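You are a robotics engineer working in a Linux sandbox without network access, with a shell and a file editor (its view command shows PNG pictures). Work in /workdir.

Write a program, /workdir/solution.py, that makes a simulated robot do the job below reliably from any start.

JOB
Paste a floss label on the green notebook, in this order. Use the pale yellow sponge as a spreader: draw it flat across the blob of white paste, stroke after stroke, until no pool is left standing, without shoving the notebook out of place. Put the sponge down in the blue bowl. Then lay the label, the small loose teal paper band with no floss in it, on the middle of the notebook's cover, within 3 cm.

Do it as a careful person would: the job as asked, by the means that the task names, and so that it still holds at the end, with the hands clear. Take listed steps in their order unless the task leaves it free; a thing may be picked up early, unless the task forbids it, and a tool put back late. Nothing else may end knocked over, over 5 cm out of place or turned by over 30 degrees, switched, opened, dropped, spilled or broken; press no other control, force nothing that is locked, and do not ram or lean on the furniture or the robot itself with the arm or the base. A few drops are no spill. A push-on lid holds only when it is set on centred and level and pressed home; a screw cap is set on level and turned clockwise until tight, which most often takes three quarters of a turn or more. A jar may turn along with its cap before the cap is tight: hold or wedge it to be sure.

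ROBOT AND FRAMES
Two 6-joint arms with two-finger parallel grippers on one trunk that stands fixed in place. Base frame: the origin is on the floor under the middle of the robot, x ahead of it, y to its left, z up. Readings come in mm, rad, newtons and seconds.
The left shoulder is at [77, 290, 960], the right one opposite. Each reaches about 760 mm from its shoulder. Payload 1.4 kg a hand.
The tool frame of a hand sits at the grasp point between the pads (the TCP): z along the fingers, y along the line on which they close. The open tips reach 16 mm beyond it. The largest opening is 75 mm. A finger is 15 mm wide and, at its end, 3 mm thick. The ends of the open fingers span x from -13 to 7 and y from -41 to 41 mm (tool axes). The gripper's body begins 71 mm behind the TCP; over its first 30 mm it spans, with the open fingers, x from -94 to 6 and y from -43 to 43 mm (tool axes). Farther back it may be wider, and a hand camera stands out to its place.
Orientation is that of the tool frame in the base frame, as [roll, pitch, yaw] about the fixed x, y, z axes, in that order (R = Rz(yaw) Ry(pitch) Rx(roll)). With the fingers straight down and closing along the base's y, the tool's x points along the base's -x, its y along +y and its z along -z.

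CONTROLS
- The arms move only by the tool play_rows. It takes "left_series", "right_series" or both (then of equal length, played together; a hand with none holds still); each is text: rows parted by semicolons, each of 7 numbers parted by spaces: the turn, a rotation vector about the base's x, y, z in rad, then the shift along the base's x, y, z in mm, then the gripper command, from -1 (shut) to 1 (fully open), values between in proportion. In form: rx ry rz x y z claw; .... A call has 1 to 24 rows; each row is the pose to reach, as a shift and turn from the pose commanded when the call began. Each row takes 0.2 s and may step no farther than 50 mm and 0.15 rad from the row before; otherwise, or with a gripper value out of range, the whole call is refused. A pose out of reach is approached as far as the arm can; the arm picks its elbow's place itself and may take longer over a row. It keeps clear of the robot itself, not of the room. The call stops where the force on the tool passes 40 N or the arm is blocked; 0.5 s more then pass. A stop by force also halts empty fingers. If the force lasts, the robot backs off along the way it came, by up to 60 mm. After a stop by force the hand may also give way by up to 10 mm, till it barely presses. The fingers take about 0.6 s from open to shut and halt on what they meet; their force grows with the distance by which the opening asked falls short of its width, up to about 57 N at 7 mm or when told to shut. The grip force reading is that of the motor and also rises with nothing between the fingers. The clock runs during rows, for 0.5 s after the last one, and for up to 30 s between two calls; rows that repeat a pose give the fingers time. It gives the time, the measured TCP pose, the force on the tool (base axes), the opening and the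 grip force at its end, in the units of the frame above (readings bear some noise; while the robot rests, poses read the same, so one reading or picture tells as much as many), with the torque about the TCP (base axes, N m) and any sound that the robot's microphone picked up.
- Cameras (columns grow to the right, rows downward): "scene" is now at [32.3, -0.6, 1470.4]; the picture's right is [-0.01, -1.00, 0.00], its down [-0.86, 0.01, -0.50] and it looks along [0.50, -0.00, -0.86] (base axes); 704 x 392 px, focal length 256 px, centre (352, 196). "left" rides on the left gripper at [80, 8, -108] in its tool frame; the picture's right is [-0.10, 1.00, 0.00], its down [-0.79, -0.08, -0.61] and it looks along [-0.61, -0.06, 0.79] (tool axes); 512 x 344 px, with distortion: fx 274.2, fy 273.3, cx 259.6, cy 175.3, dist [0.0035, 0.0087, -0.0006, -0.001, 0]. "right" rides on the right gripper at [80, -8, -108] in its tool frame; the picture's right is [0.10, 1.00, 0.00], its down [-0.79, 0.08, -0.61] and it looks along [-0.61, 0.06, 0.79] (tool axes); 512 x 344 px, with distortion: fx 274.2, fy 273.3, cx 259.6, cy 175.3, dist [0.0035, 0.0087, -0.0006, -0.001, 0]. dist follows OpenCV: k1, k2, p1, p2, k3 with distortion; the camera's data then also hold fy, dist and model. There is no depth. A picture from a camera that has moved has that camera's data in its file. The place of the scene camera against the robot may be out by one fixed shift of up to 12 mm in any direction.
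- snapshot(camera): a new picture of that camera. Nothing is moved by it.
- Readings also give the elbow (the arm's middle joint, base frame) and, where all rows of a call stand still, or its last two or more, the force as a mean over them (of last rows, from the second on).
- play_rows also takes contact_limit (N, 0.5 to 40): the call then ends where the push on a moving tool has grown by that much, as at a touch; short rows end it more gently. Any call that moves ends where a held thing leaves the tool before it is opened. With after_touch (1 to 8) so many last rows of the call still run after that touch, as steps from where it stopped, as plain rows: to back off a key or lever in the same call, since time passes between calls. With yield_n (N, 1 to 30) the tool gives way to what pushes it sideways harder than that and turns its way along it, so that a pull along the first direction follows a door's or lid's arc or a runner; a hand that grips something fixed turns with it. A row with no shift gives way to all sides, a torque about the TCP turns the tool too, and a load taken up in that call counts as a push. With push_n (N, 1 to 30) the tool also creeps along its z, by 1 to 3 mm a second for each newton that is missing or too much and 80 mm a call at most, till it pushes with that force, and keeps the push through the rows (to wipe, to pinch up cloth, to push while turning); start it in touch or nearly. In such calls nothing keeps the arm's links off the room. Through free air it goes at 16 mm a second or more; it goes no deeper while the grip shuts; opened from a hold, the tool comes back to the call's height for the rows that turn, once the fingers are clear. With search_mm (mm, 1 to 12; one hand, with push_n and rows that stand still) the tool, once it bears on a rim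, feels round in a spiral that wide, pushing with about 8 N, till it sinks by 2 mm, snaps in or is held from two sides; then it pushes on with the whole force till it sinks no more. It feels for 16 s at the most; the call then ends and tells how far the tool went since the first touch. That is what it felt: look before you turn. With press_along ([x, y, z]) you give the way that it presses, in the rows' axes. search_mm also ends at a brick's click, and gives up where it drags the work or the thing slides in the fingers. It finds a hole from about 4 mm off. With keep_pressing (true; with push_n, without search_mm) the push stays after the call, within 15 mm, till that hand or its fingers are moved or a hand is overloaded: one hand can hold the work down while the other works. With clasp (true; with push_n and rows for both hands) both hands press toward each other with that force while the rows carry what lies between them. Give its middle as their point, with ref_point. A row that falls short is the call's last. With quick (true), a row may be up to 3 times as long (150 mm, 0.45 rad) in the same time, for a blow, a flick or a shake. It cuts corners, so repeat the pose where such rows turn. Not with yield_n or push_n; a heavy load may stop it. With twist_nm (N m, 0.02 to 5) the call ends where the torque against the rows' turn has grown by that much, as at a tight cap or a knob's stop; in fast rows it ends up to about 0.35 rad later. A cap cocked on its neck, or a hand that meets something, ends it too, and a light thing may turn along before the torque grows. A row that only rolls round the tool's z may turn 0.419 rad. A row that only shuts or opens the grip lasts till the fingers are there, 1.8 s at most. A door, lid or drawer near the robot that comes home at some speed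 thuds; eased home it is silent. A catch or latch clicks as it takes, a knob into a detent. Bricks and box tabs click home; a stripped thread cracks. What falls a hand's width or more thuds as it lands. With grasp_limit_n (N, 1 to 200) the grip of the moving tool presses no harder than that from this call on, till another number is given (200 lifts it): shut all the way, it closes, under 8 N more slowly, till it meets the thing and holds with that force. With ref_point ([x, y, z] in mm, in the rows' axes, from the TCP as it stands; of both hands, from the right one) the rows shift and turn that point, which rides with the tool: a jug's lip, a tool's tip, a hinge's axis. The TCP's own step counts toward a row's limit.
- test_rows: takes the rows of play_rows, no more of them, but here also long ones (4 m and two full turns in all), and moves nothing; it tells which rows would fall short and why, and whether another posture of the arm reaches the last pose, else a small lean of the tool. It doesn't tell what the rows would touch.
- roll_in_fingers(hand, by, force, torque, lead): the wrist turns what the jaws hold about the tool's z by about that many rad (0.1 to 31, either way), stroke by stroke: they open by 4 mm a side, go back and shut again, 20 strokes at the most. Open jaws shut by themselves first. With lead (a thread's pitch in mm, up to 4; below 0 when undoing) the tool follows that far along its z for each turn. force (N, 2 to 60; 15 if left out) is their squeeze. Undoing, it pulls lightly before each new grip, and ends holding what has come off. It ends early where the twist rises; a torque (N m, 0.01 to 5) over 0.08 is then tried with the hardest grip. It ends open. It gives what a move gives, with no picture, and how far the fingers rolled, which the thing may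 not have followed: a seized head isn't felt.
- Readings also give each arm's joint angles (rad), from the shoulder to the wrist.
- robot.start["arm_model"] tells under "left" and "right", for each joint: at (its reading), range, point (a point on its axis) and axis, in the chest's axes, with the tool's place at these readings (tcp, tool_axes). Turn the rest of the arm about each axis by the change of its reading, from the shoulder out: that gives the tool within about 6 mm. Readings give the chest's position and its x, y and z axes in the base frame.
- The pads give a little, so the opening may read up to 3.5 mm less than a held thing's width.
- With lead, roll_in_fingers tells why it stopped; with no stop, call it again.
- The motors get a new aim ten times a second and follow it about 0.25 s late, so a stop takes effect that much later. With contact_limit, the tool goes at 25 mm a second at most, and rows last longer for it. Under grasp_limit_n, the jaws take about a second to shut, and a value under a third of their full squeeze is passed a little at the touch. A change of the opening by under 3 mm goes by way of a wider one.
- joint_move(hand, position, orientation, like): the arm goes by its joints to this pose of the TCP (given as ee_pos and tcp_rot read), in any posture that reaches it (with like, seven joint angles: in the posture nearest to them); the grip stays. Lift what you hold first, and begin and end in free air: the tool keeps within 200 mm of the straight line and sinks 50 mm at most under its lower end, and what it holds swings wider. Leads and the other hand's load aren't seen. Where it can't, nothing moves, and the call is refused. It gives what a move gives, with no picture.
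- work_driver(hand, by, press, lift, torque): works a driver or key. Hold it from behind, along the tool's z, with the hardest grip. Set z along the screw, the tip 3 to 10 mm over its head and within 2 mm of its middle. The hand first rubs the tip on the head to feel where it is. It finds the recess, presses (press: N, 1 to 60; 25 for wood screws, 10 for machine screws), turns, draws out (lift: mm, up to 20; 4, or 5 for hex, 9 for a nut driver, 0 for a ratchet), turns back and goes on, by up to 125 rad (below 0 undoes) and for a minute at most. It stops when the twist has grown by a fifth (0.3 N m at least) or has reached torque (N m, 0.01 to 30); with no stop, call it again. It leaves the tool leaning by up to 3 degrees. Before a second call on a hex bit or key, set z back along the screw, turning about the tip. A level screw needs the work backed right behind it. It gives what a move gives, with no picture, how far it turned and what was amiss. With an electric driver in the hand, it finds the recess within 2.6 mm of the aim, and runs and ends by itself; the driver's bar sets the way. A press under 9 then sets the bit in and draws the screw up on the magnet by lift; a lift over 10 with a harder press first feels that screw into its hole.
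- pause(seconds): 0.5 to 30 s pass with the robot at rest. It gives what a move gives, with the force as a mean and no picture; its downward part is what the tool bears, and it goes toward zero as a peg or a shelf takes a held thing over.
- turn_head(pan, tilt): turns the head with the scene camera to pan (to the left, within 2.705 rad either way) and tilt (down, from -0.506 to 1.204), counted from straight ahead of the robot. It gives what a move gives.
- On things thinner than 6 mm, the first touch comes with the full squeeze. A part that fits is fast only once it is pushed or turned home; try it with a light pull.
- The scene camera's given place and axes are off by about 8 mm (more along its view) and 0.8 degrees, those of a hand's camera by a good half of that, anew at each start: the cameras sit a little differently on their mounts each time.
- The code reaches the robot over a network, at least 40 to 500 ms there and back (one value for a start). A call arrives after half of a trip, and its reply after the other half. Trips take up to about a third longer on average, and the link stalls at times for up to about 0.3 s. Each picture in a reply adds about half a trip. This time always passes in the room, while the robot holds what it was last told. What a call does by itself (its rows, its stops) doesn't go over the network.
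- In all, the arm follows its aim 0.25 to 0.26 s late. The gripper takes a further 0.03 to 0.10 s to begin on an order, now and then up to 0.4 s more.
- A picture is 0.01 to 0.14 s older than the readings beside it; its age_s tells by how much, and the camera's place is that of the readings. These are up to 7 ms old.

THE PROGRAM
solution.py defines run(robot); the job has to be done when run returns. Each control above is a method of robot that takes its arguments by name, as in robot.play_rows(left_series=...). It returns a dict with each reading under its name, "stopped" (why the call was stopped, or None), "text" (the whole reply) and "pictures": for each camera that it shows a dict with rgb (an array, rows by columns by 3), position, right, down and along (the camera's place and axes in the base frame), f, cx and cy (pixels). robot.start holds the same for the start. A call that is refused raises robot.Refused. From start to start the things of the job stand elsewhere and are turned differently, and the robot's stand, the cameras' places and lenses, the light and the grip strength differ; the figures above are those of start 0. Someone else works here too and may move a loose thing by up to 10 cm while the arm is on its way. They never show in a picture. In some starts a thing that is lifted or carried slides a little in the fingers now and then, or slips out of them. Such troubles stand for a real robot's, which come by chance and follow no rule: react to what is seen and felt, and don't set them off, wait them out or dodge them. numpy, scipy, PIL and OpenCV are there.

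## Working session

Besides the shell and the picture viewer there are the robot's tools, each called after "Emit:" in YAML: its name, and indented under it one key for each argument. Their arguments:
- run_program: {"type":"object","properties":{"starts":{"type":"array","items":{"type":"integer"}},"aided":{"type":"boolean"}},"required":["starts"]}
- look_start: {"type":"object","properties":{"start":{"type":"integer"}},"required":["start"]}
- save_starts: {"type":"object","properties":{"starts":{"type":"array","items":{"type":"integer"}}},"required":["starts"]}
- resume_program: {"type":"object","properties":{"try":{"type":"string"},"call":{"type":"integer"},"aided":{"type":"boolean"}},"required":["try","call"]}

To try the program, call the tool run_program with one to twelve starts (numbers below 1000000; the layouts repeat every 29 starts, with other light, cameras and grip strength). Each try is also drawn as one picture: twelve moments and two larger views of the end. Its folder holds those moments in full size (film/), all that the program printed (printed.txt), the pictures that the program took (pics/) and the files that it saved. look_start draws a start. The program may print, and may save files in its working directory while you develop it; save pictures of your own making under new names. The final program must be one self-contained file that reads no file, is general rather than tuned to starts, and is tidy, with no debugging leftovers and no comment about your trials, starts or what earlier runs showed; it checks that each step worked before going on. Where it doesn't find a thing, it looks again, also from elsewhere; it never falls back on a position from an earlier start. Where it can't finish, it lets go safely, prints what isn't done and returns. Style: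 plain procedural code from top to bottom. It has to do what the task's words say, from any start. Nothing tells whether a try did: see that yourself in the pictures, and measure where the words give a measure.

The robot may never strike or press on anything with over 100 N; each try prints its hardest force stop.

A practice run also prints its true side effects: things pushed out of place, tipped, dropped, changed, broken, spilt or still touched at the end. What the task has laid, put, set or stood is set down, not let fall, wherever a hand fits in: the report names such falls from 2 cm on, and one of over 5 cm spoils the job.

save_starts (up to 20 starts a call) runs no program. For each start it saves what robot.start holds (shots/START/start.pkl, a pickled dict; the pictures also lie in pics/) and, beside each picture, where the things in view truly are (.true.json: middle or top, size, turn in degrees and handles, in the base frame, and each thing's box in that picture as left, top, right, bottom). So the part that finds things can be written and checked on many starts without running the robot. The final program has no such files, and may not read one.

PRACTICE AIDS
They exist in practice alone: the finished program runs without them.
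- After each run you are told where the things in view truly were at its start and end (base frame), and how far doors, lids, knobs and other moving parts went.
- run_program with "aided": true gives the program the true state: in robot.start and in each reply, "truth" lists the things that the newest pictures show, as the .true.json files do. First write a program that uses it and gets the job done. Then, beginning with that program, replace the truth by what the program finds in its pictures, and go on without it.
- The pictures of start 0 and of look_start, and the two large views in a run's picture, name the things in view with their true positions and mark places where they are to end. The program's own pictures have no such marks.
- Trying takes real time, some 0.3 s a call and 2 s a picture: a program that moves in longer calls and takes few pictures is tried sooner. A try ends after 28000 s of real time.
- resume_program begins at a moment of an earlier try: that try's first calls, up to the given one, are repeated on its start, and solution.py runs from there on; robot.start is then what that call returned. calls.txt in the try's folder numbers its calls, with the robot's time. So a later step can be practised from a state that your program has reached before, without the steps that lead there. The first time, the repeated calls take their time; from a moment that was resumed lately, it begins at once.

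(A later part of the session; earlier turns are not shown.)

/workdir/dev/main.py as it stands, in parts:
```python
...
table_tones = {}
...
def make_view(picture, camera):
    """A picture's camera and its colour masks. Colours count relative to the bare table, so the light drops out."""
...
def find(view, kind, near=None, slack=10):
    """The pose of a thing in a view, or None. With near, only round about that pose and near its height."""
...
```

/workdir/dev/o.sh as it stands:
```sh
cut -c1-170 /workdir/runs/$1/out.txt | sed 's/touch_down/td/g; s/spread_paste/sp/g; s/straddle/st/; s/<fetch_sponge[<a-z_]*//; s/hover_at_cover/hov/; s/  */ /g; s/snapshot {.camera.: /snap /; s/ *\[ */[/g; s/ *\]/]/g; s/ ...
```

View /workdir/pics/h.png

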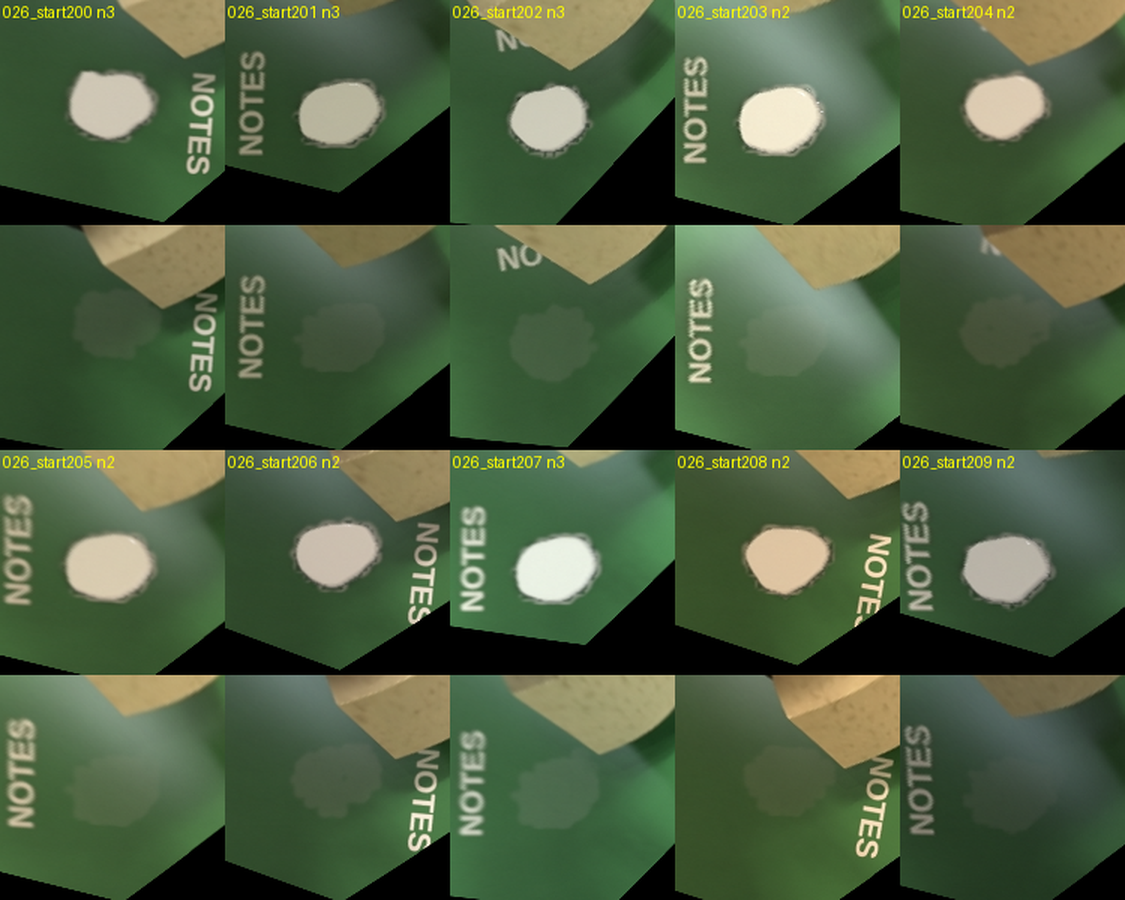

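```bash
cd /workdir; sh dev/o.sh 026_start202 | awk '/^ ?8[3-9] /{p=1} p' | grep -v "sh<td\|locate_camera" | cut -c1-150 | head -120
```

```text
 83 t128 l set_gap[334.4 235.6 762.8][7 -17 -0] lag[0 0 1] q 2.4 Fz 0.1 g 11.6 17.4 
 84 t129 l go<rise[331.4 235.7 800][7 -17 0] lag[-3 0 -4] q 2.346 Fz -2.5 g 11.6 17.6 
 85 t131 l go<hov[384.6 193.4 805.3][-7 -18 0] lag[-56 75 -2] q 2.094 Fz -1.1 g 0.3 0.1 stopped in row 5 (left hand): the held thing 
 86 t132 l go<rise[380.8 195.3 850.6][-7 -17 0] lag[-4 2 -4] q 2.005 Fz -3.6 g 0.3 0.1 
 87 t135 l go<park[245.4 477.9 993.9][29 1 -0] lag[0 -2 -1] q 1.555 Fz -3.4 g 0.3 0.0 
 88 turn_head {'pan': 0, 'tilt': 1.0} outlook<survey<label_on_middle<lay_label
 89 snap 'scene'} look<outlook<survey<label_on_middle<lay_
 find notebook[440.9 118.2 762.8 8 -0.1 -1] m[0.97]
 find label[378.6 224.4 759.6 186.8 -0 0.1] m[0.96]
 grip_attitude[366.8 17.2]
 90 t141 l go<st[343.9 221.6 867.5][7 -17 -0] lag[1 1 3] q 2.143 Fz 1.4 g 44.1 0.0 
 91 snap 'left'} look<st
 find label[379.1 204.8 760.2 186.2 -0.1 -0.3] m[0.95]
 grip_attitude[366.2 17.2]
 92 t143 l go<st[366.3 204 797.8][6 -17 -0] lag[0 1 4] q 2.185 Fz 1.3 g 44.1 0.0 
 93 snap 'left'} look<st
 find label[373.6 206.1 761.6 187.1 -0.2 -0.7] m[0.94]
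 94 t145 l td<st[371.3 204.4 778.5][7 -18 -0] lag[1 -1 5] q 2.194 Fz 2.9 g 44.1 0.0 
100 t152 l sh<st[371.8 205.3 763.1][7 -17 -0] lag[1 0 1] q 2.21 Fz 0.1 g 44.1 0.1 
101 snap 'left'} look<st
 find label[371.5 208.4 762.4 186.7 -0.5 -1.3] m[0.95]
102 t154 l sh[371.7 205.3 763.1][7 -17 -0] lag[1 0 1] q 2.21 Fz -0.8 g 44.1 0.4 
103 t158 l set_gap[370.2 205.6 762.8][7 -17 -0] lag[0 0 1] q 2.211 Fz 0.1 g 11.8 7.6 
104 t159 l set_gap[370.2 205.7 762.8][7 -17 -0] lag[0 0 1] q 2.211 Fz 0.0 g 11.8 8.3 
105 t160 l go<rise[366.3 206.7 801.1][7 -17 0] lag[-4 1 -3] q 2.164 Fz -1.8 g 11.8 8.3 
106 t162 l go<hov[442.1 121.5 809.9][-24 -18 -0] lag[1 3 3] q 1.689 Fz -0.3 g 0.3 21.4 stopped in row 5 (left hand): the held thing left 
107 t163 l go<rise[439.4 123.3 848.4][-24 -17 0] lag[-3 2 -7] q 1.614 Fz -1.7 g 0.3 20.5 
108 t168 l go<park[245.4 478.2 990.1][29 1 -0] lag[0 -2 -5] q 1.567 Fz -3.4 g 0.3 21.2 
109 turn_head {'pan': 0, 'tilt': 1.0} outlook<survey<label_on_middle<lay_label
110 snap 'scene'} look<outlook<survey<label_on_middle<lay_
 find notebook[440.7 118.2 763 8 -0.1 -1] m[0.97]
 find label[457 140.4 759.9 160.8 -0 0.1] m[0.94]
 find label[448.1 137.4 774.9 160.9 -0 0.1] m[0.94]
 grip_attitude[340.9 17.2]
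111 t174 l go<st[414.7 148.1 884.7][-19 -18 -0] lag[0 -1 5] q 1.712 Fz 1.7 g 44.4 0.1 
112 snap 'left'} look<st
 find label[444.9 117.7 777.1 156.2 -0.2 -0.2] m[0.96]
 grip_attitude[336.2 17.2]
113 t177 l go<st[431.2 125.3 813.4][-23 -17 0] lag[-1 2 3] q 1.733 Fz 1.4 g 44.4 0.0 
114 snap 'left'} look<st
 find label[439.3 119.4 778.8 156.1 -0.7 -0.6] m[0.95]
115 t179 l td<st[436.6 122.4 795.4][-23 -18 0] lag[0 2 5] q 1.735 Fz 2.0 g 44.4 0.1 
123 t188 l sh<st[439.4 120.7 775.8][-23 -18 0] lag[3 0 1] q 1.751 Fz 0.5 g 44.4 0.0 
124 snap 'left'} look<st
 find label[440.1 119.6 775.3 156.2 -1.6 -1.8] m[0.94]
125 t190 l sh[439.4 120.7 775.8][-23 -18 0] lag[3 0 1] q 1.751 Fz 0.2 g 44.4 0.0 
126 t194 l set_gap[436.7 121.1 775.5][-24 -17 -0] lag[0 0 1] q 1.751 Fz 0.5 g 11.4 16.7 
127 t195 l set_gap[436.7 121.1 775.5][-24 -17 -0] lag[0 0 1] q 1.751 Fz 0.6 g 11.4 17.4 
128 t197 l go<rise[432.9 122.9 810][-24 -16 -0] lag[-4 2 -7] q 1.702 Fz -1.9 g 11.4 16.5 
129 t198 l go<hov[439.3 119.1 810.6][-25 -17 -0] lag[-1 1 4] q 1.684 Fz 1.7 g 11.4 16.7 
130 snap 'left'} look<hov<lay_label
 find notebook[435.9 102 763.4 185.4 -1.1 -0.9] m[0.97]
131 t200 l go<hov[435.3 104.6 809][-27 -17 0] lag[-1 3 2] q 1.665 Fz 0.5 g 11.4 17.5 
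132 snap 'left'} look<hov<lay_label
 find notebook[439.8 100.5 761.4 5.7 -2.1 -1] m[0.97]
133 t202 l td<set_down[437.7 102.6 792.1][-27 -17 0] lag[1 1 7] q 1.676 Fz -0.5 g 0.4 0.0 stopped in row 3 (left hand): the held thing left t
134 t204 l go<rise[437.1 103.4 851][-27 -17 -0] lag[-1 1 -4] q 1.562 Fz -2.6 g 0.4 0.0 
135 t208 l go<park[247.3 477.7 995.2][29 0 -0] lag[2 -2 0] q 1.546 Fz -3.1 g 0.4 0.0 
136 turn_head {'pan': 0, 'tilt': 1.0} outlook<survey<label_on_middle<lay_label
137 snap 'scene'} look<outlook<survey<label_on_middle<lay_
 find notebook[440.9 118.2 762.9 8.1 -0.1 -1] m[0.96]
 find label[475.4 156.2 760.4 158.6 -0 -0.1] m[0.87]
 find label[466.5 153 774.9 158.6 -0 -0.1] m[0.87]
 grip_attitude[338.6 17.2]
138 t215 l go<st[434.3 166.2 887.2][-22 -18 -0] lag[1 0 7] q 1.651 Fz 1.0 g 43.7 0.0 
139 snap 'left'} look<st
 find label[462.5 134.2 778.2 156.9 -0.4 -0.4] m[0.93]
 grip_attitude[336.9 17.2]
140 t218 l go<st[451.7 140.9 818.2][-23 -18 -0] lag[1 1 7] q 1.669 Fz 0.9 g 43.7 0.0 
141 snap 'left'} look<st
 find label[457.1 136.1 779.6 157 -0.7 -0.5] m[0.95]
142 t220 l td<st[457.4 138.1 799.9][-23 -18 -0] lag[3 1 8] q 1.67 Fz 1.2 g 43.7 0.1 
150 t229 l sh<st[459.1 136.2 776.2][-23 -18 -0] lag[5 -1 1] q 1.693 Fz 0.0 g 43.7 0.2 
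151 snap 'left'} look<st
 find label[458.1 135.7 775.5 157.1 -1.4 -2] m[0.94]
152 t231 l sh[457.7 136.3 776.2][-23 -18 -0] lag[3 -1 1] q 1.693 Fz -1.7 g 43.7 0.1 
153 t235 l set_gap[457.4 137 776.7][-24 -18 0] lag[3 0 2] q 1.693 Fz 0.6 g 9.8 22.0 
154 t236 l set_gap[457.4 137 776.8][-24 -18 0] lag[3 0 2] q 1.693 Fz -0.4 g 9.7 21.9 
155 t237 l go<rise[454.1 138.1 813.8][-24 -17 0] lag[0 1 -3] q 1.641 Fz -2.2 g 7.1 7.3 
156 t238 l go<hov[441.5 119.3 805.9][-26 -17 -0] lag[1 1 -1] q 1.674 Fz -1.1 g 7.1 7.2 
157 snap 'left'} look<hov<lay_label
 find notebook[436 102.1 763.9 185.5 -1.2 -1.1] m[0.98]
158 t240 l go<hov[434.7 104 805.9][-28 -17 -0] lag[-1 2 -2] q 1.672 Fz -0.7 g 7.1 7.3 
159 snap 'left'} look<hov<lay_label
 find notebook[439.4 100.6 762 6 -2 -1.3] m[0.98]
160 t243 l td<set_down[441 100.1 796.7][-28 -19 -0] lag[4 -2 11] q 1.684 Fz 1.5 g 7.1 6.5 
167 t251 l sh<set_down<lay_label[441 99.9 776][-28 -19 -0] lag[4 -2 1] q 1.709 Fz -2.9 g 7.1 7.1 
168 t252 l set_gap<set_down<lay_label[438.5 101.6 775.9][-28 -18 -0] lag[2 0 1] q 1.707 Fz 0.5 g 30.0 0.0 
169 t254 l go<rise[435.4 103.7 811.3][-28 -17 0] lag[-1 2 -4] q 1.653 Fz -3.2 g 30.0 0.0 
170 t255 l go<rise[436.5 102.5 850.9][-28 -17 0] lag[0 1 -4] q 1.567 Fz -2.5 g 30.0 0.1 
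171 t259 l go<park[248.2 478.4 994.7][29 -0 -0] lag[3 -2 0] q 1.552 Fz -1.2 g 30.0 0.1 
172 turn_head {'pan': 0, 'tilt': 1.0} outlook<survey<label_on_middle<lay_label
173 snap 'scene'} look<outlook<survey<label_on_middle<lay_
 find notebook[440.7 118.2 762.9 8.1 -0.1 -1] m[0.98]
 find label[460.5 126.8 760.1 153.2 -0 -0] m[0.9]
 find label[451.7 124.2 774.9 153.1 -0 -0] m[0.89]
```

```bash
cd /workdir; cat > dev/t37.py <<'E'
import sys,glob,pickle,numpy as np
for f in sorted(sum((glob.glob(f'/workdir/runs/{p}/log.pkl') for p in sys.argv[1:]),[])):
    L=pickle.load(open(f,'rb')); last=None; gaps=[]; prev=None; seq=[]
    for i,(tag,r) in enumerate(L):
        for t in r.get('truth') or []:
            if t['name']=='empty skein band' and 'centre' in t: last=t
        if r.get('call')=='play_rows':
            h='left' if 'left_series' in r['kw'] else 'right'
            g=r[h+'_finger_gap']
            if 2<g<20: seq.append(g)
            elif seq: gaps.append(f'{seq[0]}>{seq[-1]}'+('!' if g<2 else '')); seq=[]
    print(f.split('/')[-2],gaps,last and (last['centre'][2],last.get('tilt'),last.get('size')))
E
python dev/t37.py '01[5-9]*' '02*' | cut -c1-170
```

```text
016_start14 [] (763.0, 0, [29.0, 20.0, 6.0])
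016_start6 [] (763.0, 0, [29.0, 20.0, 6.0])
017_start17 ['11.3>11.2'] (776.0, 0, [29.0, 20.0, 6.0])
017_start2 ['12.2>12.2'] (776.0, 0, [29.0, 20.0, 6.0])
017_start6 ['9.8>9.8!'] (776.0, 180, [29.0, 20.0, 6.0])
017_start7 ['12.0>11.1!', '11.4>11.4'] (776.0, 0, [29.0, 20.0, 6.0])
018_start0 [] (763.0, 0, [29.0, 20.0, 6.0])
018_start7 [] (763.0, 0, [29.0, 20.0, 6.0])
019_start10 ['11.6>11.6'] (776.0, 0, [29.0, 20.0, 6.0])
019_start12 ['10.2>6.4'] (776.0, 0, [29.0, 20.0, 6.0])
019_start14 ['12.1>12.1'] (776.0, 0, [29.0, 20.0, 6.0])
019_start16 ['11.8>11.8!', '11.9>11.9'] (776.0, 180, [29.0, 20.0, 6.0])
019_start20 ['9.7>9.7'] (776.0, 180, [29.0, 20.0, 6.0])
019_start22 ['11.8>11.8'] (776.0, 0, [29.0, 20.0, 6.0])
019_start23 [] (763.0, 0, [29.0, 20.0, 6.0])
019_start28 ['11.4>11.4!', '11.7>11.7'] (776.0, 0, [29.0, 20.0, 6.0])
020_start13 ['11.6>11.6!', '11.9>11.9!', '11.9>11.9!', '11.8>11.8'] (776.0, 180, [29.0, 20.0, 6.0])
020_start15 ['12.1>12.1'] (776.0, 0, [29.0, 20.0, 6.0])
020_start18 ['11.7>11.7'] (776.0, 0, [29.0, 20.0, 6.0])
020_start19 ['11.5>11.5'] (776.0, 0, [29.0, 20.0, 6.0])
020_start21 ['11.7>11.7'] (776.0, 0, [29.0, 20.0, 6.0])
020_start23 ['11.9>11.9'] (776.0, 0, [29.0, 20.0, 6.0])
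020_start24 ['11.3>11.3'] (776.0, 0, [29.0, 20.0, 6.0])
020_start25 ['11.6>11.6!', '11.7>11.7!', '11.5>11.5'] (776.0, 0, [29.0, 20.0, 6.0])
020_start27 ['11.9>11.9'] (776.0, 0, [29.0, 20.0, 6.0])
022_start11 [] (763.0, 0, [29.0, 20.0, 6.0])
022_start14 ['11.6>11.6'] (776.0, 0, [29.0, 20.0, 6.0])
022_start26 ['11.7>11.7'] (776.0, 0, [29.0, 20.0, 6.0])
022_start27 ['11.8>11.8'] (776.0, 0, [29.0, 20.0, 6.0])
023_start0 ['11.8>11.8'] (776.0, 0, [29.0, 20.0, 6.0])
023_start1 ['11.6>11.6'] (776.0, 0, [29.0, 20.0, 6.0])
023_start3 ['11.8>11.8'] (776.0, 0, [29.0, 20.0, 6.0])
023_start4 ['11.9>11.9'] (776.0, 0, [29.0, 20.0, 6.0])
023_start5 ['12.2>12.2!', '11.6>11.6!', '11.8>11.8'] (776.0, 0, [29.0, 20.0, 6.0])
023_start8 ['12.0>12.0!', '11.9>11.1'] (776.0, 0, [29.0, 20.0, 6.0])
023_start9 ['11.5>11.5'] (776.0, 0, [29.0, 20.0, 6.0])
024_start13 ['11.6>11.6!', '12.0>12.0!', '12.0>10.9!', '11.5>11.5!', '11.7>11.7!', '11.8>11.8!', '11.7>11.7!'] (763.0, 180, [29.0, 20.0, 6.0])
024_start15 ['6.3>6.3'] (763.0, 180, [29.0, 20.0, 6.0])
024_start18 ['12.0>12.0!', '11.7>11.7!', '11.5>11.5!', '11.3>11.3'] (763.0, 180, [29.0, 20.0, 6.0])
024_start21 ['11.7>11.7'] (763.0, 0, [29.0, 20.0, 6.0])
025_start0 [] None
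025_start2 [] (763.0, 0, [29.0, 20.0, 6.0])
025_start20 [] (763.0, 0, [29.0, 20.0, 6.0])
025_start24 [] (763.0, 0, [29.0, 20.0, 6.0])
025_start9 [] (763.0, 0, [29.0, 20.0, 6.0])
026_start200 ['6.3>6.3', '11.7>11.7'] None
026_start201 ['11.9>11.9'] None
026_start202 ['11.6>11.6!', '11.8>11.8!', '11.4>11.4!', '9.8>7.1'] None
026_start203 ['11.8>11.8'] None
026_start204 ['11.9>11.9'] None
026_start205 ['11.8>11.8!', '11.7>11.7'] None
026_start206 ['12.0>12.0'] None
026_start207 ['11.9>11.9'] None
026_start208 ['11.7>11.8'] None
026_start209 ['11.8>11.8'] None
```

```bash
cd /workdir; grep -v '# DEV' dev/main.py > solution.py; python -m py_compile solution.py; grep -n "open(\|truth\|pickle\|DEV\|tones\"" solution.py; md5sum solution.py; wc -l solution.py
```

```text
391f6eb9937f9b323c28d1c0fa63eb02  solution.py
693 solution.py
```

Emit:
run_program:
  starts: [210,211,212,213,214,215,216,217,218,219]

```text
start 210: the program ran to its end; ended at 160 s after 107 calls; force stops 0; side effects: none; picture: runs/027_start210/film.png
truly, at the start (base frame, mm): dabbing sponge middle [414.0, -132.0, 774.0]; water bowl top [467.0, -386.0, 765.0], turned 32.0 degrees; empty skein band middle [406.0, 193.0, 763.0], turned 41.0 degrees; pattern notebook middle [440.0, 50.0, 766.0], turned 0.0 degrees; water bowl middle [467.0, -386.0, 788.0], turned 32.0 degrees; floss cone middle [615.0, -320.0, 824.0], turned -90.0 degrees; practice hoop middle [640.0, -148.0, 765.0], turned -70.0 degrees; winder chuck middle [615.0, -430.0, 806.0], turned to 0.0 degrees (shut 0.0, open 360.0)
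truly, at the end (base frame, mm): dabbing sponge middle [473.0, -384.0, 779.0]; water bowl top [467.0, -386.0, 765.0], turned 32.0 degrees; empty skein band middle [392.0, 49.0, 776.0], turned -56.0 degrees; pattern notebook middle [389.0, 50.0, 766.0], turned 0.0 degrees; water bowl middle [467.0, -386.0, 788.0], turned 32.0 degrees; winder crank middle [584.0, -530.0, 823.0], turned to 0.0 degrees (shut 0.0, open 360.0); winder chuck middle [615.0, -430.0, 806.0], turned to 0.0 degrees (shut 0.0, open 360.0); floss cone middle [615.0, -320.0, 824.0], turned -90.0 degrees
truly, parts that move: winder chuck turns from 0 (shut) to 360 (open) degrees: 0 at the start, 0 to 0 on the way, 0 at the end; winder crank turns from 0 (shut) to 360 (open) degrees: 0 at the start, 0 to 0 on the way, 0 at the end; practice hoop screw turns from -360 (shut) to 0 (open) degrees: 0 at the start, 0 to 0 on the way, 0 at the end; hoop thumb screw turns from -360 (shut) to 360 (open) degrees: -0 at the start, -0 to -0 on the way, -0 at the end
Done: the label lies 4 mm from the middle of the cover.

start 211: the program ran to its end; ended at 160 s after 102 calls; force stops 0; side effects: none; picture: runs/027_start211/film.png
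truly, at the start (base frame, mm): dabbing sponge middle [382.0, -104.0, 774.0]; water bowl top [362.0, -363.0, 765.0], turned -52.0 degrees; empty skein band middle [304.0, 411.0, 763.0], turned 60.0 degrees; pattern notebook middle [440.0, 50.0, 766.0], turned 0.0 degrees; water bowl middle [362.0, -363.0, 788.0], turned -52.0 degrees; winder crank middle [584.0, -530.0, 823.0], turned to 0.0 degrees (shut 0.0, open 360.0); winder chuck middle [615.0, -430.0, 806.0], turned to 0.0 degrees (shut 0.0, open 360.0); floss cone middle [615.0, -320.0, 824.0], turned -90.0 degrees
truly, at the end (base frame, mm): dabbing sponge middle [368.0, -366.0, 779.0]; water bowl top [362.0, -363.0, 765.0], turned -52.0 degrees; empty skein band middle [433.0, 45.0, 776.0], turned -56.0 degrees; pattern notebook middle [440.0, 50.0, 766.0], turned 0.0 degrees; water bowl middle [362.0, -363.0, 788.0], turned -52.0 degrees; winder crank middle [584.0, -530.0, 823.0], turned to 0.0 degrees (shut 0.0, open 360.0); winder chuck middle [615.0, -430.0, 806.0], turned to 0.0 degrees (shut 0.0, open 360.0); floss cone middle [615.0, -320.0, 824.0], turned -90.0 degrees
truly, parts that move: winder crank turns from 0 (shut) to 360 (open) degrees: 0 at the start, 0 to 0 on the way, 0 at the end; winder chuck turns from 0 (shut) to 360 (open) degrees: 0 at the start, 0 to 0 on the way, 0 at the end; practice hoop screw turns from -360 (shut) to 0 (open) degrees: 0 at the start, 0 to 0 on the way, 0 at the end; hoop thumb screw turns from -360 (shut) to 360 (open) degrees: -0 at the start, -0 to -0 on the way, -0 at the end
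Done: the label lies 9 mm from the middle of the cover.

start 212: the program ran to its end; ended at 173 s after 105 calls; force stops 0; side effects: none; picture: runs/027_start212/film.png
truly, at the start (base frame, mm): dabbing sponge middle [367.0, -119.0, 774.0]; water bowl top [428.0, -388.0, 765.0], turned 7.0 degrees; empty skein band middle [465.0, 315.0, 763.0], turned 10.0 degrees; pattern notebook middle [490.0, 50.0, 766.0], turned 0.0 degrees; water bowl middle [428.0, -388.0, 788.0], turned 7.0 degrees; practice hoop middle [690.0, -148.0, 765.0], turned -70.0 degrees; floss cone middle [665.0, -320.0, 824.0], turned -90.0 degrees
truly, at the end (base frame, mm): dabbing sponge middle [435.0, -389.0, 779.0]; water bowl top [428.0, -388.0, 765.0], turned 7.0 degrees; empty skein band middle [491.0, 49.0, 776.0], turned -51.0 degrees; pattern notebook middle [490.0, 50.0, 766.0], turned 0.0 degrees; water bowl middle [428.0, -388.0, 788.0], turned 7.0 degrees; winder crank middle [634.0, -530.0, 823.0], turned to 0.0 degrees (shut 0.0, open 360.0)
truly, parts that move: winder crank turns from 0 (shut) to 360 (open) degrees: 0 at the start, 0 to 0 on the way, 0 at the end; winder chuck turns from 0 (shut) to 360 (open) degrees: 0 at the start, 0 to 0 on the way, 0 at the end; practice hoop screw turns from -360 (shut) to 0 (open) degrees: 0 at the start, 0 to 0 on the way, 0 at the end
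Done: the label lies 1 mm from the middle of the cover.

start 213: the program ran to its end; ended at 224 s after 160 calls; force stops 0; side effects: none; picture: runs/027_start213/film.png
truly, at the start (base frame, mm): dabbing sponge middle [351.0, -219.0, 774.0]; water bowl top [354.0, -407.0, 765.0], turned 153.0 degrees; empty skein band middle [504.0, 179.0, 763.0], turned -95.0 degrees; pattern notebook middle [440.0, 0.0, 766.0], turned 0.0 degrees; water bowl middle [354.0, -407.0, 788.0], turned 153.0 degrees; floss cone middle [615.0, -370.0, 824.0], turned -90.0 degrees; practice hoop middle [640.0, -198.0, 765.0], turned -70.0 degrees; winder chuck middle [615.0, -480.0, 806.0], turned to 0.0 degrees (shut 0.0, open 360.0)
truly, at the end (base frame, mm): dabbing sponge middle [356.0, -413.0, 779.0]; water bowl top [354.0, -407.0, 765.0], turned 153.0 degrees; empty skein band middle [441.0, 0.0, 776.0], turned -18.0 degrees; pattern notebook middle [440.0, 0.0, 766.0], turned 0.0 degrees; water bowl middle [354.0, -407.0, 788.0], turned 153.0 degrees; winder crank middle [584.0, -580.0, 823.0], turned to 0.0 degrees (shut 0.0, open 360.0); winder chuck middle [615.0, -480.0, 806.0], turned to 0.0 degrees (shut 0.0, open 360.0); floss cone middle [615.0, -370.0, 824.0], turned -90.0 degrees
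truly, parts that move: winder chuck turns from 0 (shut) to 360 (open) degrees: 0 at the start, 0 to 0 on the way, 0 at the end; winder crank turns from 0 (shut) to 360 (open) degrees: 0 at the start, 0 to 0 on the way, 0 at the end; practice hoop screw turns from -360 (shut) to 0 (open) degrees: 0 at the start, 0 to 0 on the way, 0 at the end; hoop thumb screw turns from -360 (shut) to 360 (open) degrees: -0 at the start, -0 to -0 on the way, -0 at the end
Trying to lay the label on the cover: the label slipped out of the fingers
Trying to lay the label on the cover: the label slipped out of the fingers
Done: the label lies 2 mm from the middle of the cover.

start 214: the program ran to its end; ended at 139 s after 98 calls; force stops 0; side effects: none; picture: runs/027_start214/film.png
truly, at the start (base frame, mm): dabbing sponge middle [317.0, -200.0, 774.0]; water bowl top [407.0, -394.0, 765.0], turned 141.0 degrees; empty skein band middle [299.0, 224.0, 763.0], turned -141.0 degrees; pattern notebook middle [440.0, 50.0, 766.0], turned 0.0 degrees; water bowl middle [407.0, -394.0, 788.0], turned 141.0 degrees; floss cone middle [615.0, -320.0, 824.0], turned -90.0 degrees; practice hoop middle [640.0, -148.0, 765.0], turned -70.0 degrees
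truly, at the end (base frame, mm): dabbing sponge middle [408.0, -396.0, 779.0]; water bowl top [407.0, -394.0, 765.0], turned 141.0 degrees; empty skein band middle [443.0, 50.0, 776.0], turned 124.0 degrees; pattern notebook middle [440.0, 50.0, 766.0], turned 0.0 degrees; water bowl middle [407.0, -394.0, 788.0], turned 141.0 degrees; winder crank middle [584.0, -530.0, 823.0], turned to 0.0 degrees (shut 0.0, open 360.0); winder chuck middle [615.0, -430.0, 806.0], turned to 0.0 degrees (shut 0.0, open 360.0); floss cone middle [615.0, -320.0, 824.0], turned -90.0 degrees
truly, parts that move: winder crank turns from 0 (shut) to 360 (open) degrees: 0 at the start, 0 to 0 on the way, 0 at the end; winder chuck turns from 0 (shut) to 360 (open) degrees: 0 at the start, 0 to 0 on the way, 0 at the end; practice hoop screw turns from -360 (shut) to 0 (open) degrees: 0 at the start, 0 to 0 on the way, 0 at the end; hoop thumb screw turns from -360 (shut) to 360 (open) degrees: -0 at the start, -0 to -0 on the way, -0 at the end
Done: the label lies 3 mm from the middle of the cover.

start 215: the program ran to its end; ended at 154 s after 102 calls; force stops 0; side effects: none; picture: runs/027_start215/film.png
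truly, at the start (base frame, mm): dabbing sponge middle [371.0, -125.0, 774.0]; water bowl top [430.0, -363.0, 765.0], turned 97.0 degrees; empty skein band middle [491.0, 397.0, 763.0], turned -82.0 degrees; pattern notebook middle [440.0, 50.0, 766.0], turned 0.0 degrees; water bowl middle [430.0, -363.0, 788.0], turned 97.0 degrees; floss cone middle [615.0, -320.0, 824.0], turned -90.0 degrees; practice hoop middle [640.0, -148.0, 765.0], turned -70.0 degrees
truly, at the end (base frame, mm): dabbing sponge middle [438.0, -366.0, 780.0]; water bowl top [430.0, -363.0, 765.0], turned 97.0 degrees; empty skein band middle [446.0, 48.0, 776.0], turned -54.0 degrees; pattern notebook middle [440.0, 50.0, 766.0], turned 0.0 degrees; water bowl middle [430.0, -363.0, 788.0], turned 97.0 degrees; winder crank middle [584.0, -530.0, 823.0], turned to 0.0 degrees (shut 0.0, open 360.0); winder chuck middle [615.0, -430.0, 806.0], turned to 0.0 degrees (shut 0.0, open 360.0); floss cone middle [615.0, -320.0, 824.0], turned -90.0 degrees
truly, parts that move: winder chuck turns from 0 (shut) to 360 (open) degrees: 0 at the start, 0 to 0 on the way, 0 at the end; winder crank turns from 0 (shut) to 360 (open) degrees: 0 at the start, 0 to 0 on the way, 0 at the end; practice hoop screw turns from -360 (shut) to 0 (open) degrees: 0 at the start, 0 to 0 on the way, 0 at the end; hoop thumb screw turns from -360 (shut) to 360 (open) degrees: -0 at the start, -0 to -0 on the way, -0 at the end
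Done: the label lies 7 mm from the middle of the cover.

start 216: the program ran to its end; ended at 137 s after 99 calls; force stops 0; side effects: none; picture: runs/027_start216/film.png
truly, at the start (base frame, mm): dabbing sponge middle [329.0, -161.0, 774.0]; water bowl top [390.0, -331.0, 765.0], turned -50.0 degrees; empty skein band middle [466.0, 430.0, 763.0], turned -168.0 degrees; pattern notebook middle [440.0, 50.0, 766.0], turned 0.0 degrees; water bowl middle [390.0, -331.0, 788.0], turned -50.0 degrees
truly, at the end (base frame, mm): dabbing sponge middle [393.0, -332.0, 779.0]; water bowl top [390.0, -331.0, 765.0], turned -50.0 degrees; empty skein band middle [440.0, 46.0, 776.0], turned 126.0 degrees; pattern notebook middle [440.0, 50.0, 766.0], turned 0.0 degrees; water bowl middle [390.0, -331.0, 788.0], turned -50.0 degrees; winder crank middle [584.0, -530.0, 823.0], turned to 0.0 degrees (shut 0.0, open 360.0); winder chuck middle [615.0, -430.0, 806.0], turned to 0.0 degrees (shut 0.0, open 360.0); floss cone middle [615.0, -320.0, 824.0], turned -90.0 degrees
truly, parts that move: winder crank turns from 0 (shut) to 360 (open) degrees: 0 at the start, 0 to 0 on the way, 0 at the end; winder chuck turns from 0 (shut) to 360 (open) degrees: 0 at the start, 0 to 0 on the way, 0 at the end; practice hoop screw turns from -360 (shut) to 0 (open) degrees: 0 at the start, 0 to 0 on the way, 0 at the end; hoop thumb screw turns from -360 (shut) to 360 (open) degrees: -0 at the start, -0 to -0 on the way, -0 at the end
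Done: the label lies 4 mm from the middle of the cover.

start 217: the program ran to its end; ended at 176 s after 119 calls; force stops 0; side effects: none; picture: runs/027_start217/film.png
truly, at the start (base frame, mm): dabbing sponge middle [520.0, -177.0, 774.0]; water bowl top [510.0, -393.0, 765.0], turned -49.0 degrees; empty skein band middle [583.0, 138.0, 763.0], turned -160.0 degrees; pattern notebook middle [540.0, 0.0, 766.0], turned 0.0 degrees; water bowl middle [510.0, -393.0, 788.0], turned -49.0 degrees
truly, at the end (base frame, mm): dabbing sponge middle [503.0, -400.0, 779.0]; water bowl top [507.0, -394.0, 765.0], turned -46.0 degrees; empty skein band middle [552.0, 0.0, 776.0], turned 132.0 degrees; pattern notebook middle [540.0, 0.0, 766.0], turned 0.0 degrees; water bowl middle [507.0, -394.0, 788.0], turned -46.0 degrees
truly, parts that move: winder chuck turns from 0 (shut) to 360 (open) degrees: 0 at the start, 0 to 0 on the way, 0 at the end; winder crank turns from 0 (shut) to 360 (open) degrees: 0 at the start, 0 to 0 on the way, 0 at the end; hoop thumb screw turns from -360 (shut) to 360 (open) degrees: -0 at the start, -0 to -0 on the way, -0 at the end
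Done: the label lies 14 mm from the middle of the cover.

start 218: the program ran to its end; ended at 155 s after 100 calls; force stops 0; side effects: none; picture: runs/027_start218/film.png
truly, at the start (base frame, mm): dabbing sponge middle [417.0, -79.0, 774.0]; water bowl top [408.0, -316.0, 765.0], turned -116.0 degrees; empty skein band middle [336.0, 266.0, 763.0], turned -44.0 degrees; pattern notebook middle [440.0, 100.0, 766.0], turned 0.0 degrees; water bowl middle [408.0, -316.0, 788.0], turned -116.0 degrees; floss cone middle [615.0, -270.0, 824.0], turned -90.0 degrees; practice hoop middle [640.0, -98.0, 765.0], turned -70.0 degrees; winder chuck middle [615.0, -380.0, 806.0], turned to 0.0 degrees (shut 0.0, open 360.0)
truly, at the end (base frame, mm): dabbing sponge middle [413.0, -320.0, 779.0]; water bowl top [408.0, -316.0, 765.0], turned -116.0 degrees; empty skein band middle [441.0, 101.0, 776.0], turned -46.0 degrees; pattern notebook middle [440.0, 100.0, 766.0], turned 0.0 degrees; water bowl middle [408.0, -316.0, 788.0], turned -116.0 degrees; winder crank middle [584.0, -480.0, 823.0], turned to 0.0 degrees (shut 0.0, open 360.0); winder chuck middle [615.0, -380.0, 806.0], turned to 0.0 degrees (shut 0.0, open 360.0)
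truly, parts that move: winder chuck turns from 0 (shut) to 360 (open) degrees: 0 at the start, 0 to 0 on the way, 0 at the end; winder crank turns from 0 (shut) to 360 (open) degrees: 0 at the start, 0 to 0 on the way, 0 at the end; hoop thumb screw turns from -360 (shut) to 360 (open) degrees: -0 at the start, -0 to -0 on the way, -0 at the end
Done: the label lies 1 mm from the middle of the cover.

start 219: the program ran to its end; ended at 172 s after 114 calls; force stops 0; side effects: none; picture: runs/027_start219/film.png
truly, at the start (base frame, mm): dabbing sponge middle [474.0, -236.0, 774.0]; water bowl top [569.0, -396.0, 765.0], turned 138.0 degrees; empty skein band middle [416.0, 324.0, 763.0], turned 95.0 degrees; pattern notebook middle [540.0, 50.0, 766.0], turned 0.0 degrees; water bowl middle [569.0, -396.0, 788.0], turned 138.0 degrees
truly, at the end (base frame, mm): dabbing sponge middle [574.0, -397.0, 779.0]; water bowl top [569.0, -396.0, 765.0], turned 138.0 degrees; empty skein band middle [548.0, 47.0, 776.0], turned 132.0 degrees; pattern notebook middle [540.0, 50.0, 766.0], turned 0.0 degrees; water bowl middle [569.0, -396.0, 788.0], turned 138.0 degrees
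truly, parts that move: winder chuck turns from 0 (shut) to 360 (open) degrees: 0 at the start, 0 to 0 on the way, 0 at the end; winder crank turns from 0 (shut) to 360 (open) degrees: 0 at the start, 0 to 0 on the way, 0 at the end
Done: the label lies 11 mm from the middle of the cover.
```

```bash
cd /workdir; ls runs/027_start210/pics/*.png | xargs -n1 basename | tr '\n' ' '; echo; cut -c1-110 runs/027_start210/calls.txt | head -12; cat runs/027_start210/pics/005_scene.json | head -c 600; echo; cat > dev/t38.py <<'E'
import sys,glob,json; sys.path.insert(0,'/workdir/dev')
from main import *
from PIL import Image, ImageDraw
np.set_printoptions(suppress=True,linewidth=200,precision=1)
def pics(run):
    table_tones.clear()
    for f in sorted(glob.glob(f'/workdir/runs/{run}/pics/*.png')):
        j=json.load(open(f[:-4]+'.json')); j['rgb']=np.array(Image.open(f).convert('RGB'))
        n,c=f.split('/')[-1][:-4].split('_')
        v=make_view(j,c); v['rgb']=j['rgb']; v['json']=j
        yield n,c,v
if __name__=='__main__':
    for n,c,v in pics(sys.argv[1]):
        p=find(v,sys.argv[2])
        print(n,c,v['json'].get('time_s',v['json'].get('t')),v['eye'],None if p is None else np.r_[p[:3],np.degrees(p[3])])
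E
python dev/t38.py 027_start210 notebook
```

```text
000_left.png 000_right.png 000_scene.png 005_scene.png 008_right.png 010_right.png 023_right.png 037_right.png 039_right.png 052_right.png 064_right.png 068_right.png 070_right.png 088_scene.png 090_scene.png 092_left.png 095_left.png 104_left.png 111_left.png 114_left.png 129_scene.png 
1 4.2 s play_rows
2 7.8 s play_rows
3 9.0 s turn_head
4 9.2 s snapshot
5 15.3 s play_rows
6 15.5 s snapshot
7 17.4 s play_rows
8 17.6 s snapshot
9 20.0 s play_rows
10 21.1 s play_rows
11 22.2 s play_rows
12 23.4 s play_rows
{"position": [35.6, 0.1, 1473.8], "right": [0.0004, -1.0, 0.0], "down": [-0.8423, -0.0004, -0.539], "along": [0.539, 0.0002, -0.8423], "f": 266.0, "cx": 352.0, "cy": 196.0, "age_s": 0.034}
000 left None [ 183.3   80.3 1122.1] [446.8  40.2 765.7 269. ]
000 right None [ 213.2 -167.4 1079.6] [442.1  65.7 770.8 270.8]
000 scene None [  36.1   -4.9 1474.4] [450.8  51.9 761.6 269.2]
005 scene None [  35.6    0.1 1473.8] [451.5  52.  760.9 268.9]
008 right None [ 414. -289.  957.] [447.7  54.3 772.2 268.5]
010 right None [ 411.9 -263.4  920.6] [444.2  51.6 771.8  88. ]
023 right None [ 411.2 -244.6  852.6] [439.5  44.8 772.8  89.9]
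037 right None [406.8 -72.2 906.7] [438.5  64.4 770.3  86.6]
039 right None [396.7 -65.  909.4] [439.7  66.  768.   87. ]
052 right None [385.  -51.  872.5] [433.9  64.4 766.2  88.4]
064 right None [390.2 -66.4 903.4] [442.   64.4 765.4  88.3]
068 right None [ 376.4 -319.2  935.5] None
070 right None [ 361.3 -369.   936.5] None
088 scene None [  35.6    0.1 1473.8] [451.6  51.9 760.9  88.8]
090 scene None [  35.6    0.1 1473.8] [451.8  51.8 760.5 269. ]
092 left None [334.7  80.6 962.7] [421.2  79.9 756.  179.7]
095 left None [343.3  91.8 893.1] [366.3  81.3 754.8   0.3]
104 left None [347.6 101.2 857.2] [368.4  80.7 754.4   0.6]
111 left None [364.2 116.9 902.4] [393.3  44.  761.6  89.5]
114 left None [314.1 114.4 897.4] [391.1  42.  764.7 269.9]
129 scene None [  35.6    0.1 1473.8] [399.2  52.  761.8  89.7]
```

View /workdir/runs/027_start210/film.png

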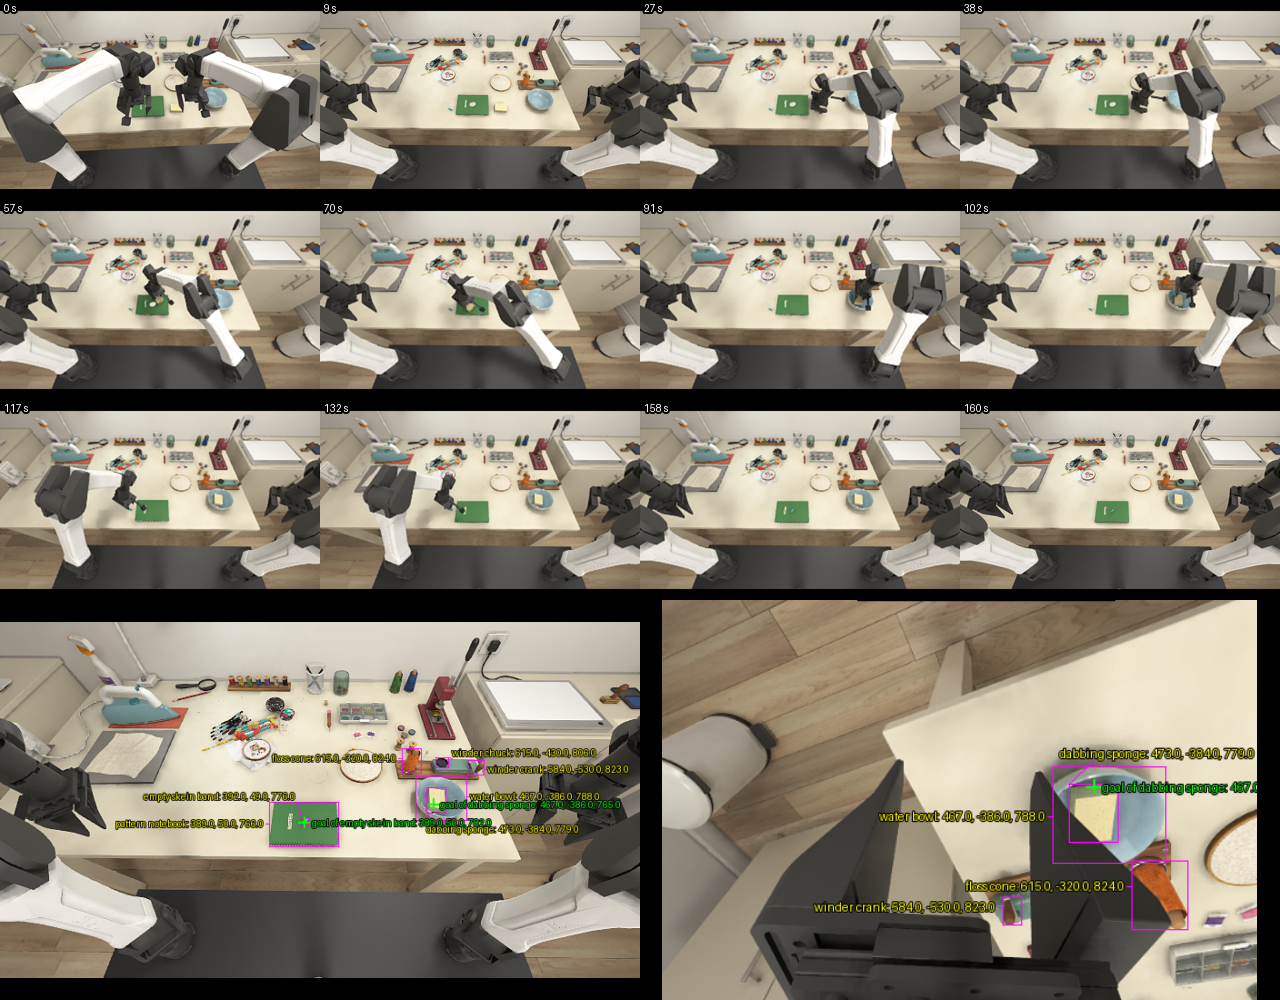

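```bash
cd /workdir; python dev/t38.py 027_start217 bowl; python - <<'E'
from PIL import Image
import glob
a=[Image.open(f'/workdir/runs/027_start210/pics/{n}_left.png').convert('RGB') for n in ('092','095')]
fs=sorted(glob.glob('/workdir/runs/027_start217/pics/*_right.png'))[1:]
print([f[-13:] for f in fs])
b=[Image.open(f).convert('RGB') for f in fs]
ims=a+b
W=4; out=Image.new('RGB',(384*W,258*((len(ims)+W-1)//W)))
for k,i in enumerate(ims): out.paste(i.resize((384,258)),(384*(k%W),258*(k//W)))
out.save('/workdir/pics/h.png')
E
```

```text
000 left None [ 185.5   66.  1122.5] [ 473.9 -372.4  756.6   63.9]
000 right None [ 255.1 -213.9 1081.2] [ 496.5 -397.6  758.4   60.1]
000 scene None [  40.1  -10.  1479.1] [ 516.  -403.5  756.3  119.1]
005 scene None [  35.9   -0.1 1474. ] [ 515.9 -397.4  759.9   60.8]
008 right None [ 386.1 -292.2  935.6] None
010 right None [ 389.6 -287.6  881.9] None
021 right None [ 415.6 -269.2  823.5] None
034 right None [ 474.1 -123.   891.6] None
037 right None [ 461.1 -133.3  868.2] None
049 right None [ 449.5 -120.4  841.3] [ 643.8  106.5  753.9 -244.3]
060 right None [ 464.9 -129.1  875.5] None
064 right None [ 407.  -322.2  918.5] [ 497.1 -399.1  758.3   -7. ]
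066 right None [ 374.6 -377.6  919.1] [ 497.1 -394.7  751.7  122.8]
087 scene None [  35.9   -0.1 1474. ] [ 514.2 -399.2  758.3   75.3]
089 scene None [  35.9   -0.1 1474. ] [ 514.4 -399.1  758.3   84.3]
092 left None [438.2  32.1 926.5] None
094 left None [462.6  61.5 861.8] None
103 left None [482.   75.2 828.3] None
107 left None [462.8  60.3 853.7] None
117 left None [477.1  67.  828.7] None
124 left None [446.   71.9 880.2] [ 487.1 -370.   752.6  -71.1]
126 left None [429.9  92.1 873.3] [ 489.2 -373.2  752.3  -68.9]
129 left None [443.6  78.6 875.7] [ 484.3 -367.5  752.4  -54.3]
144 scene None [  35.9   -0.1 1474. ] [ 514.3 -399.   758.4   75.8]
['008_right.png', '010_right.png', '021_right.png', '034_right.png', '037_right.png', '049_right.png', '060_right.png', '064_right.png', '066_right.png']
```

View /workdir/pics/h.png

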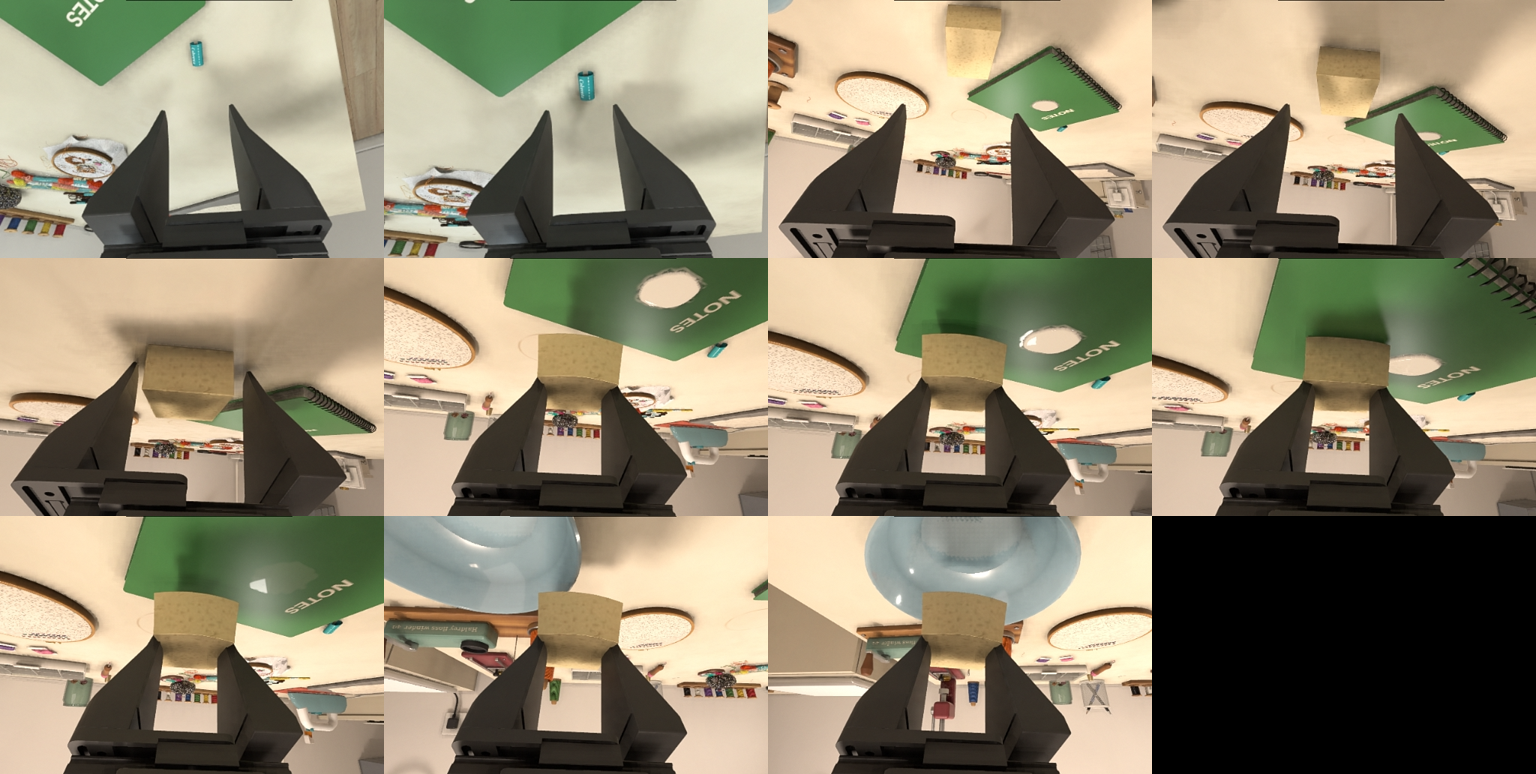

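```bash
cd /workdir; python - <<'E'
from PIL import Image
P='/workdir/runs/027_start217/pics/'
out=Image.new('RGB',(1536,688))
for k,(n,box) in enumerate([('037_right',(280,50,440,157)),('060_right',(280,30,440,137)),('092_left',None),('124_left',None),('126_left',None),('129_left',None)]):
    i=Image.open(P+n+'.png').convert('RGB')
    if box: i=i.crop(box).resize((512,344),Image.LANCZOS)
    out.paste(i,(512*(k%3),344*(k//3)))
out.save('/workdir/pics/h.png')
E
```

```text
(no output)
```

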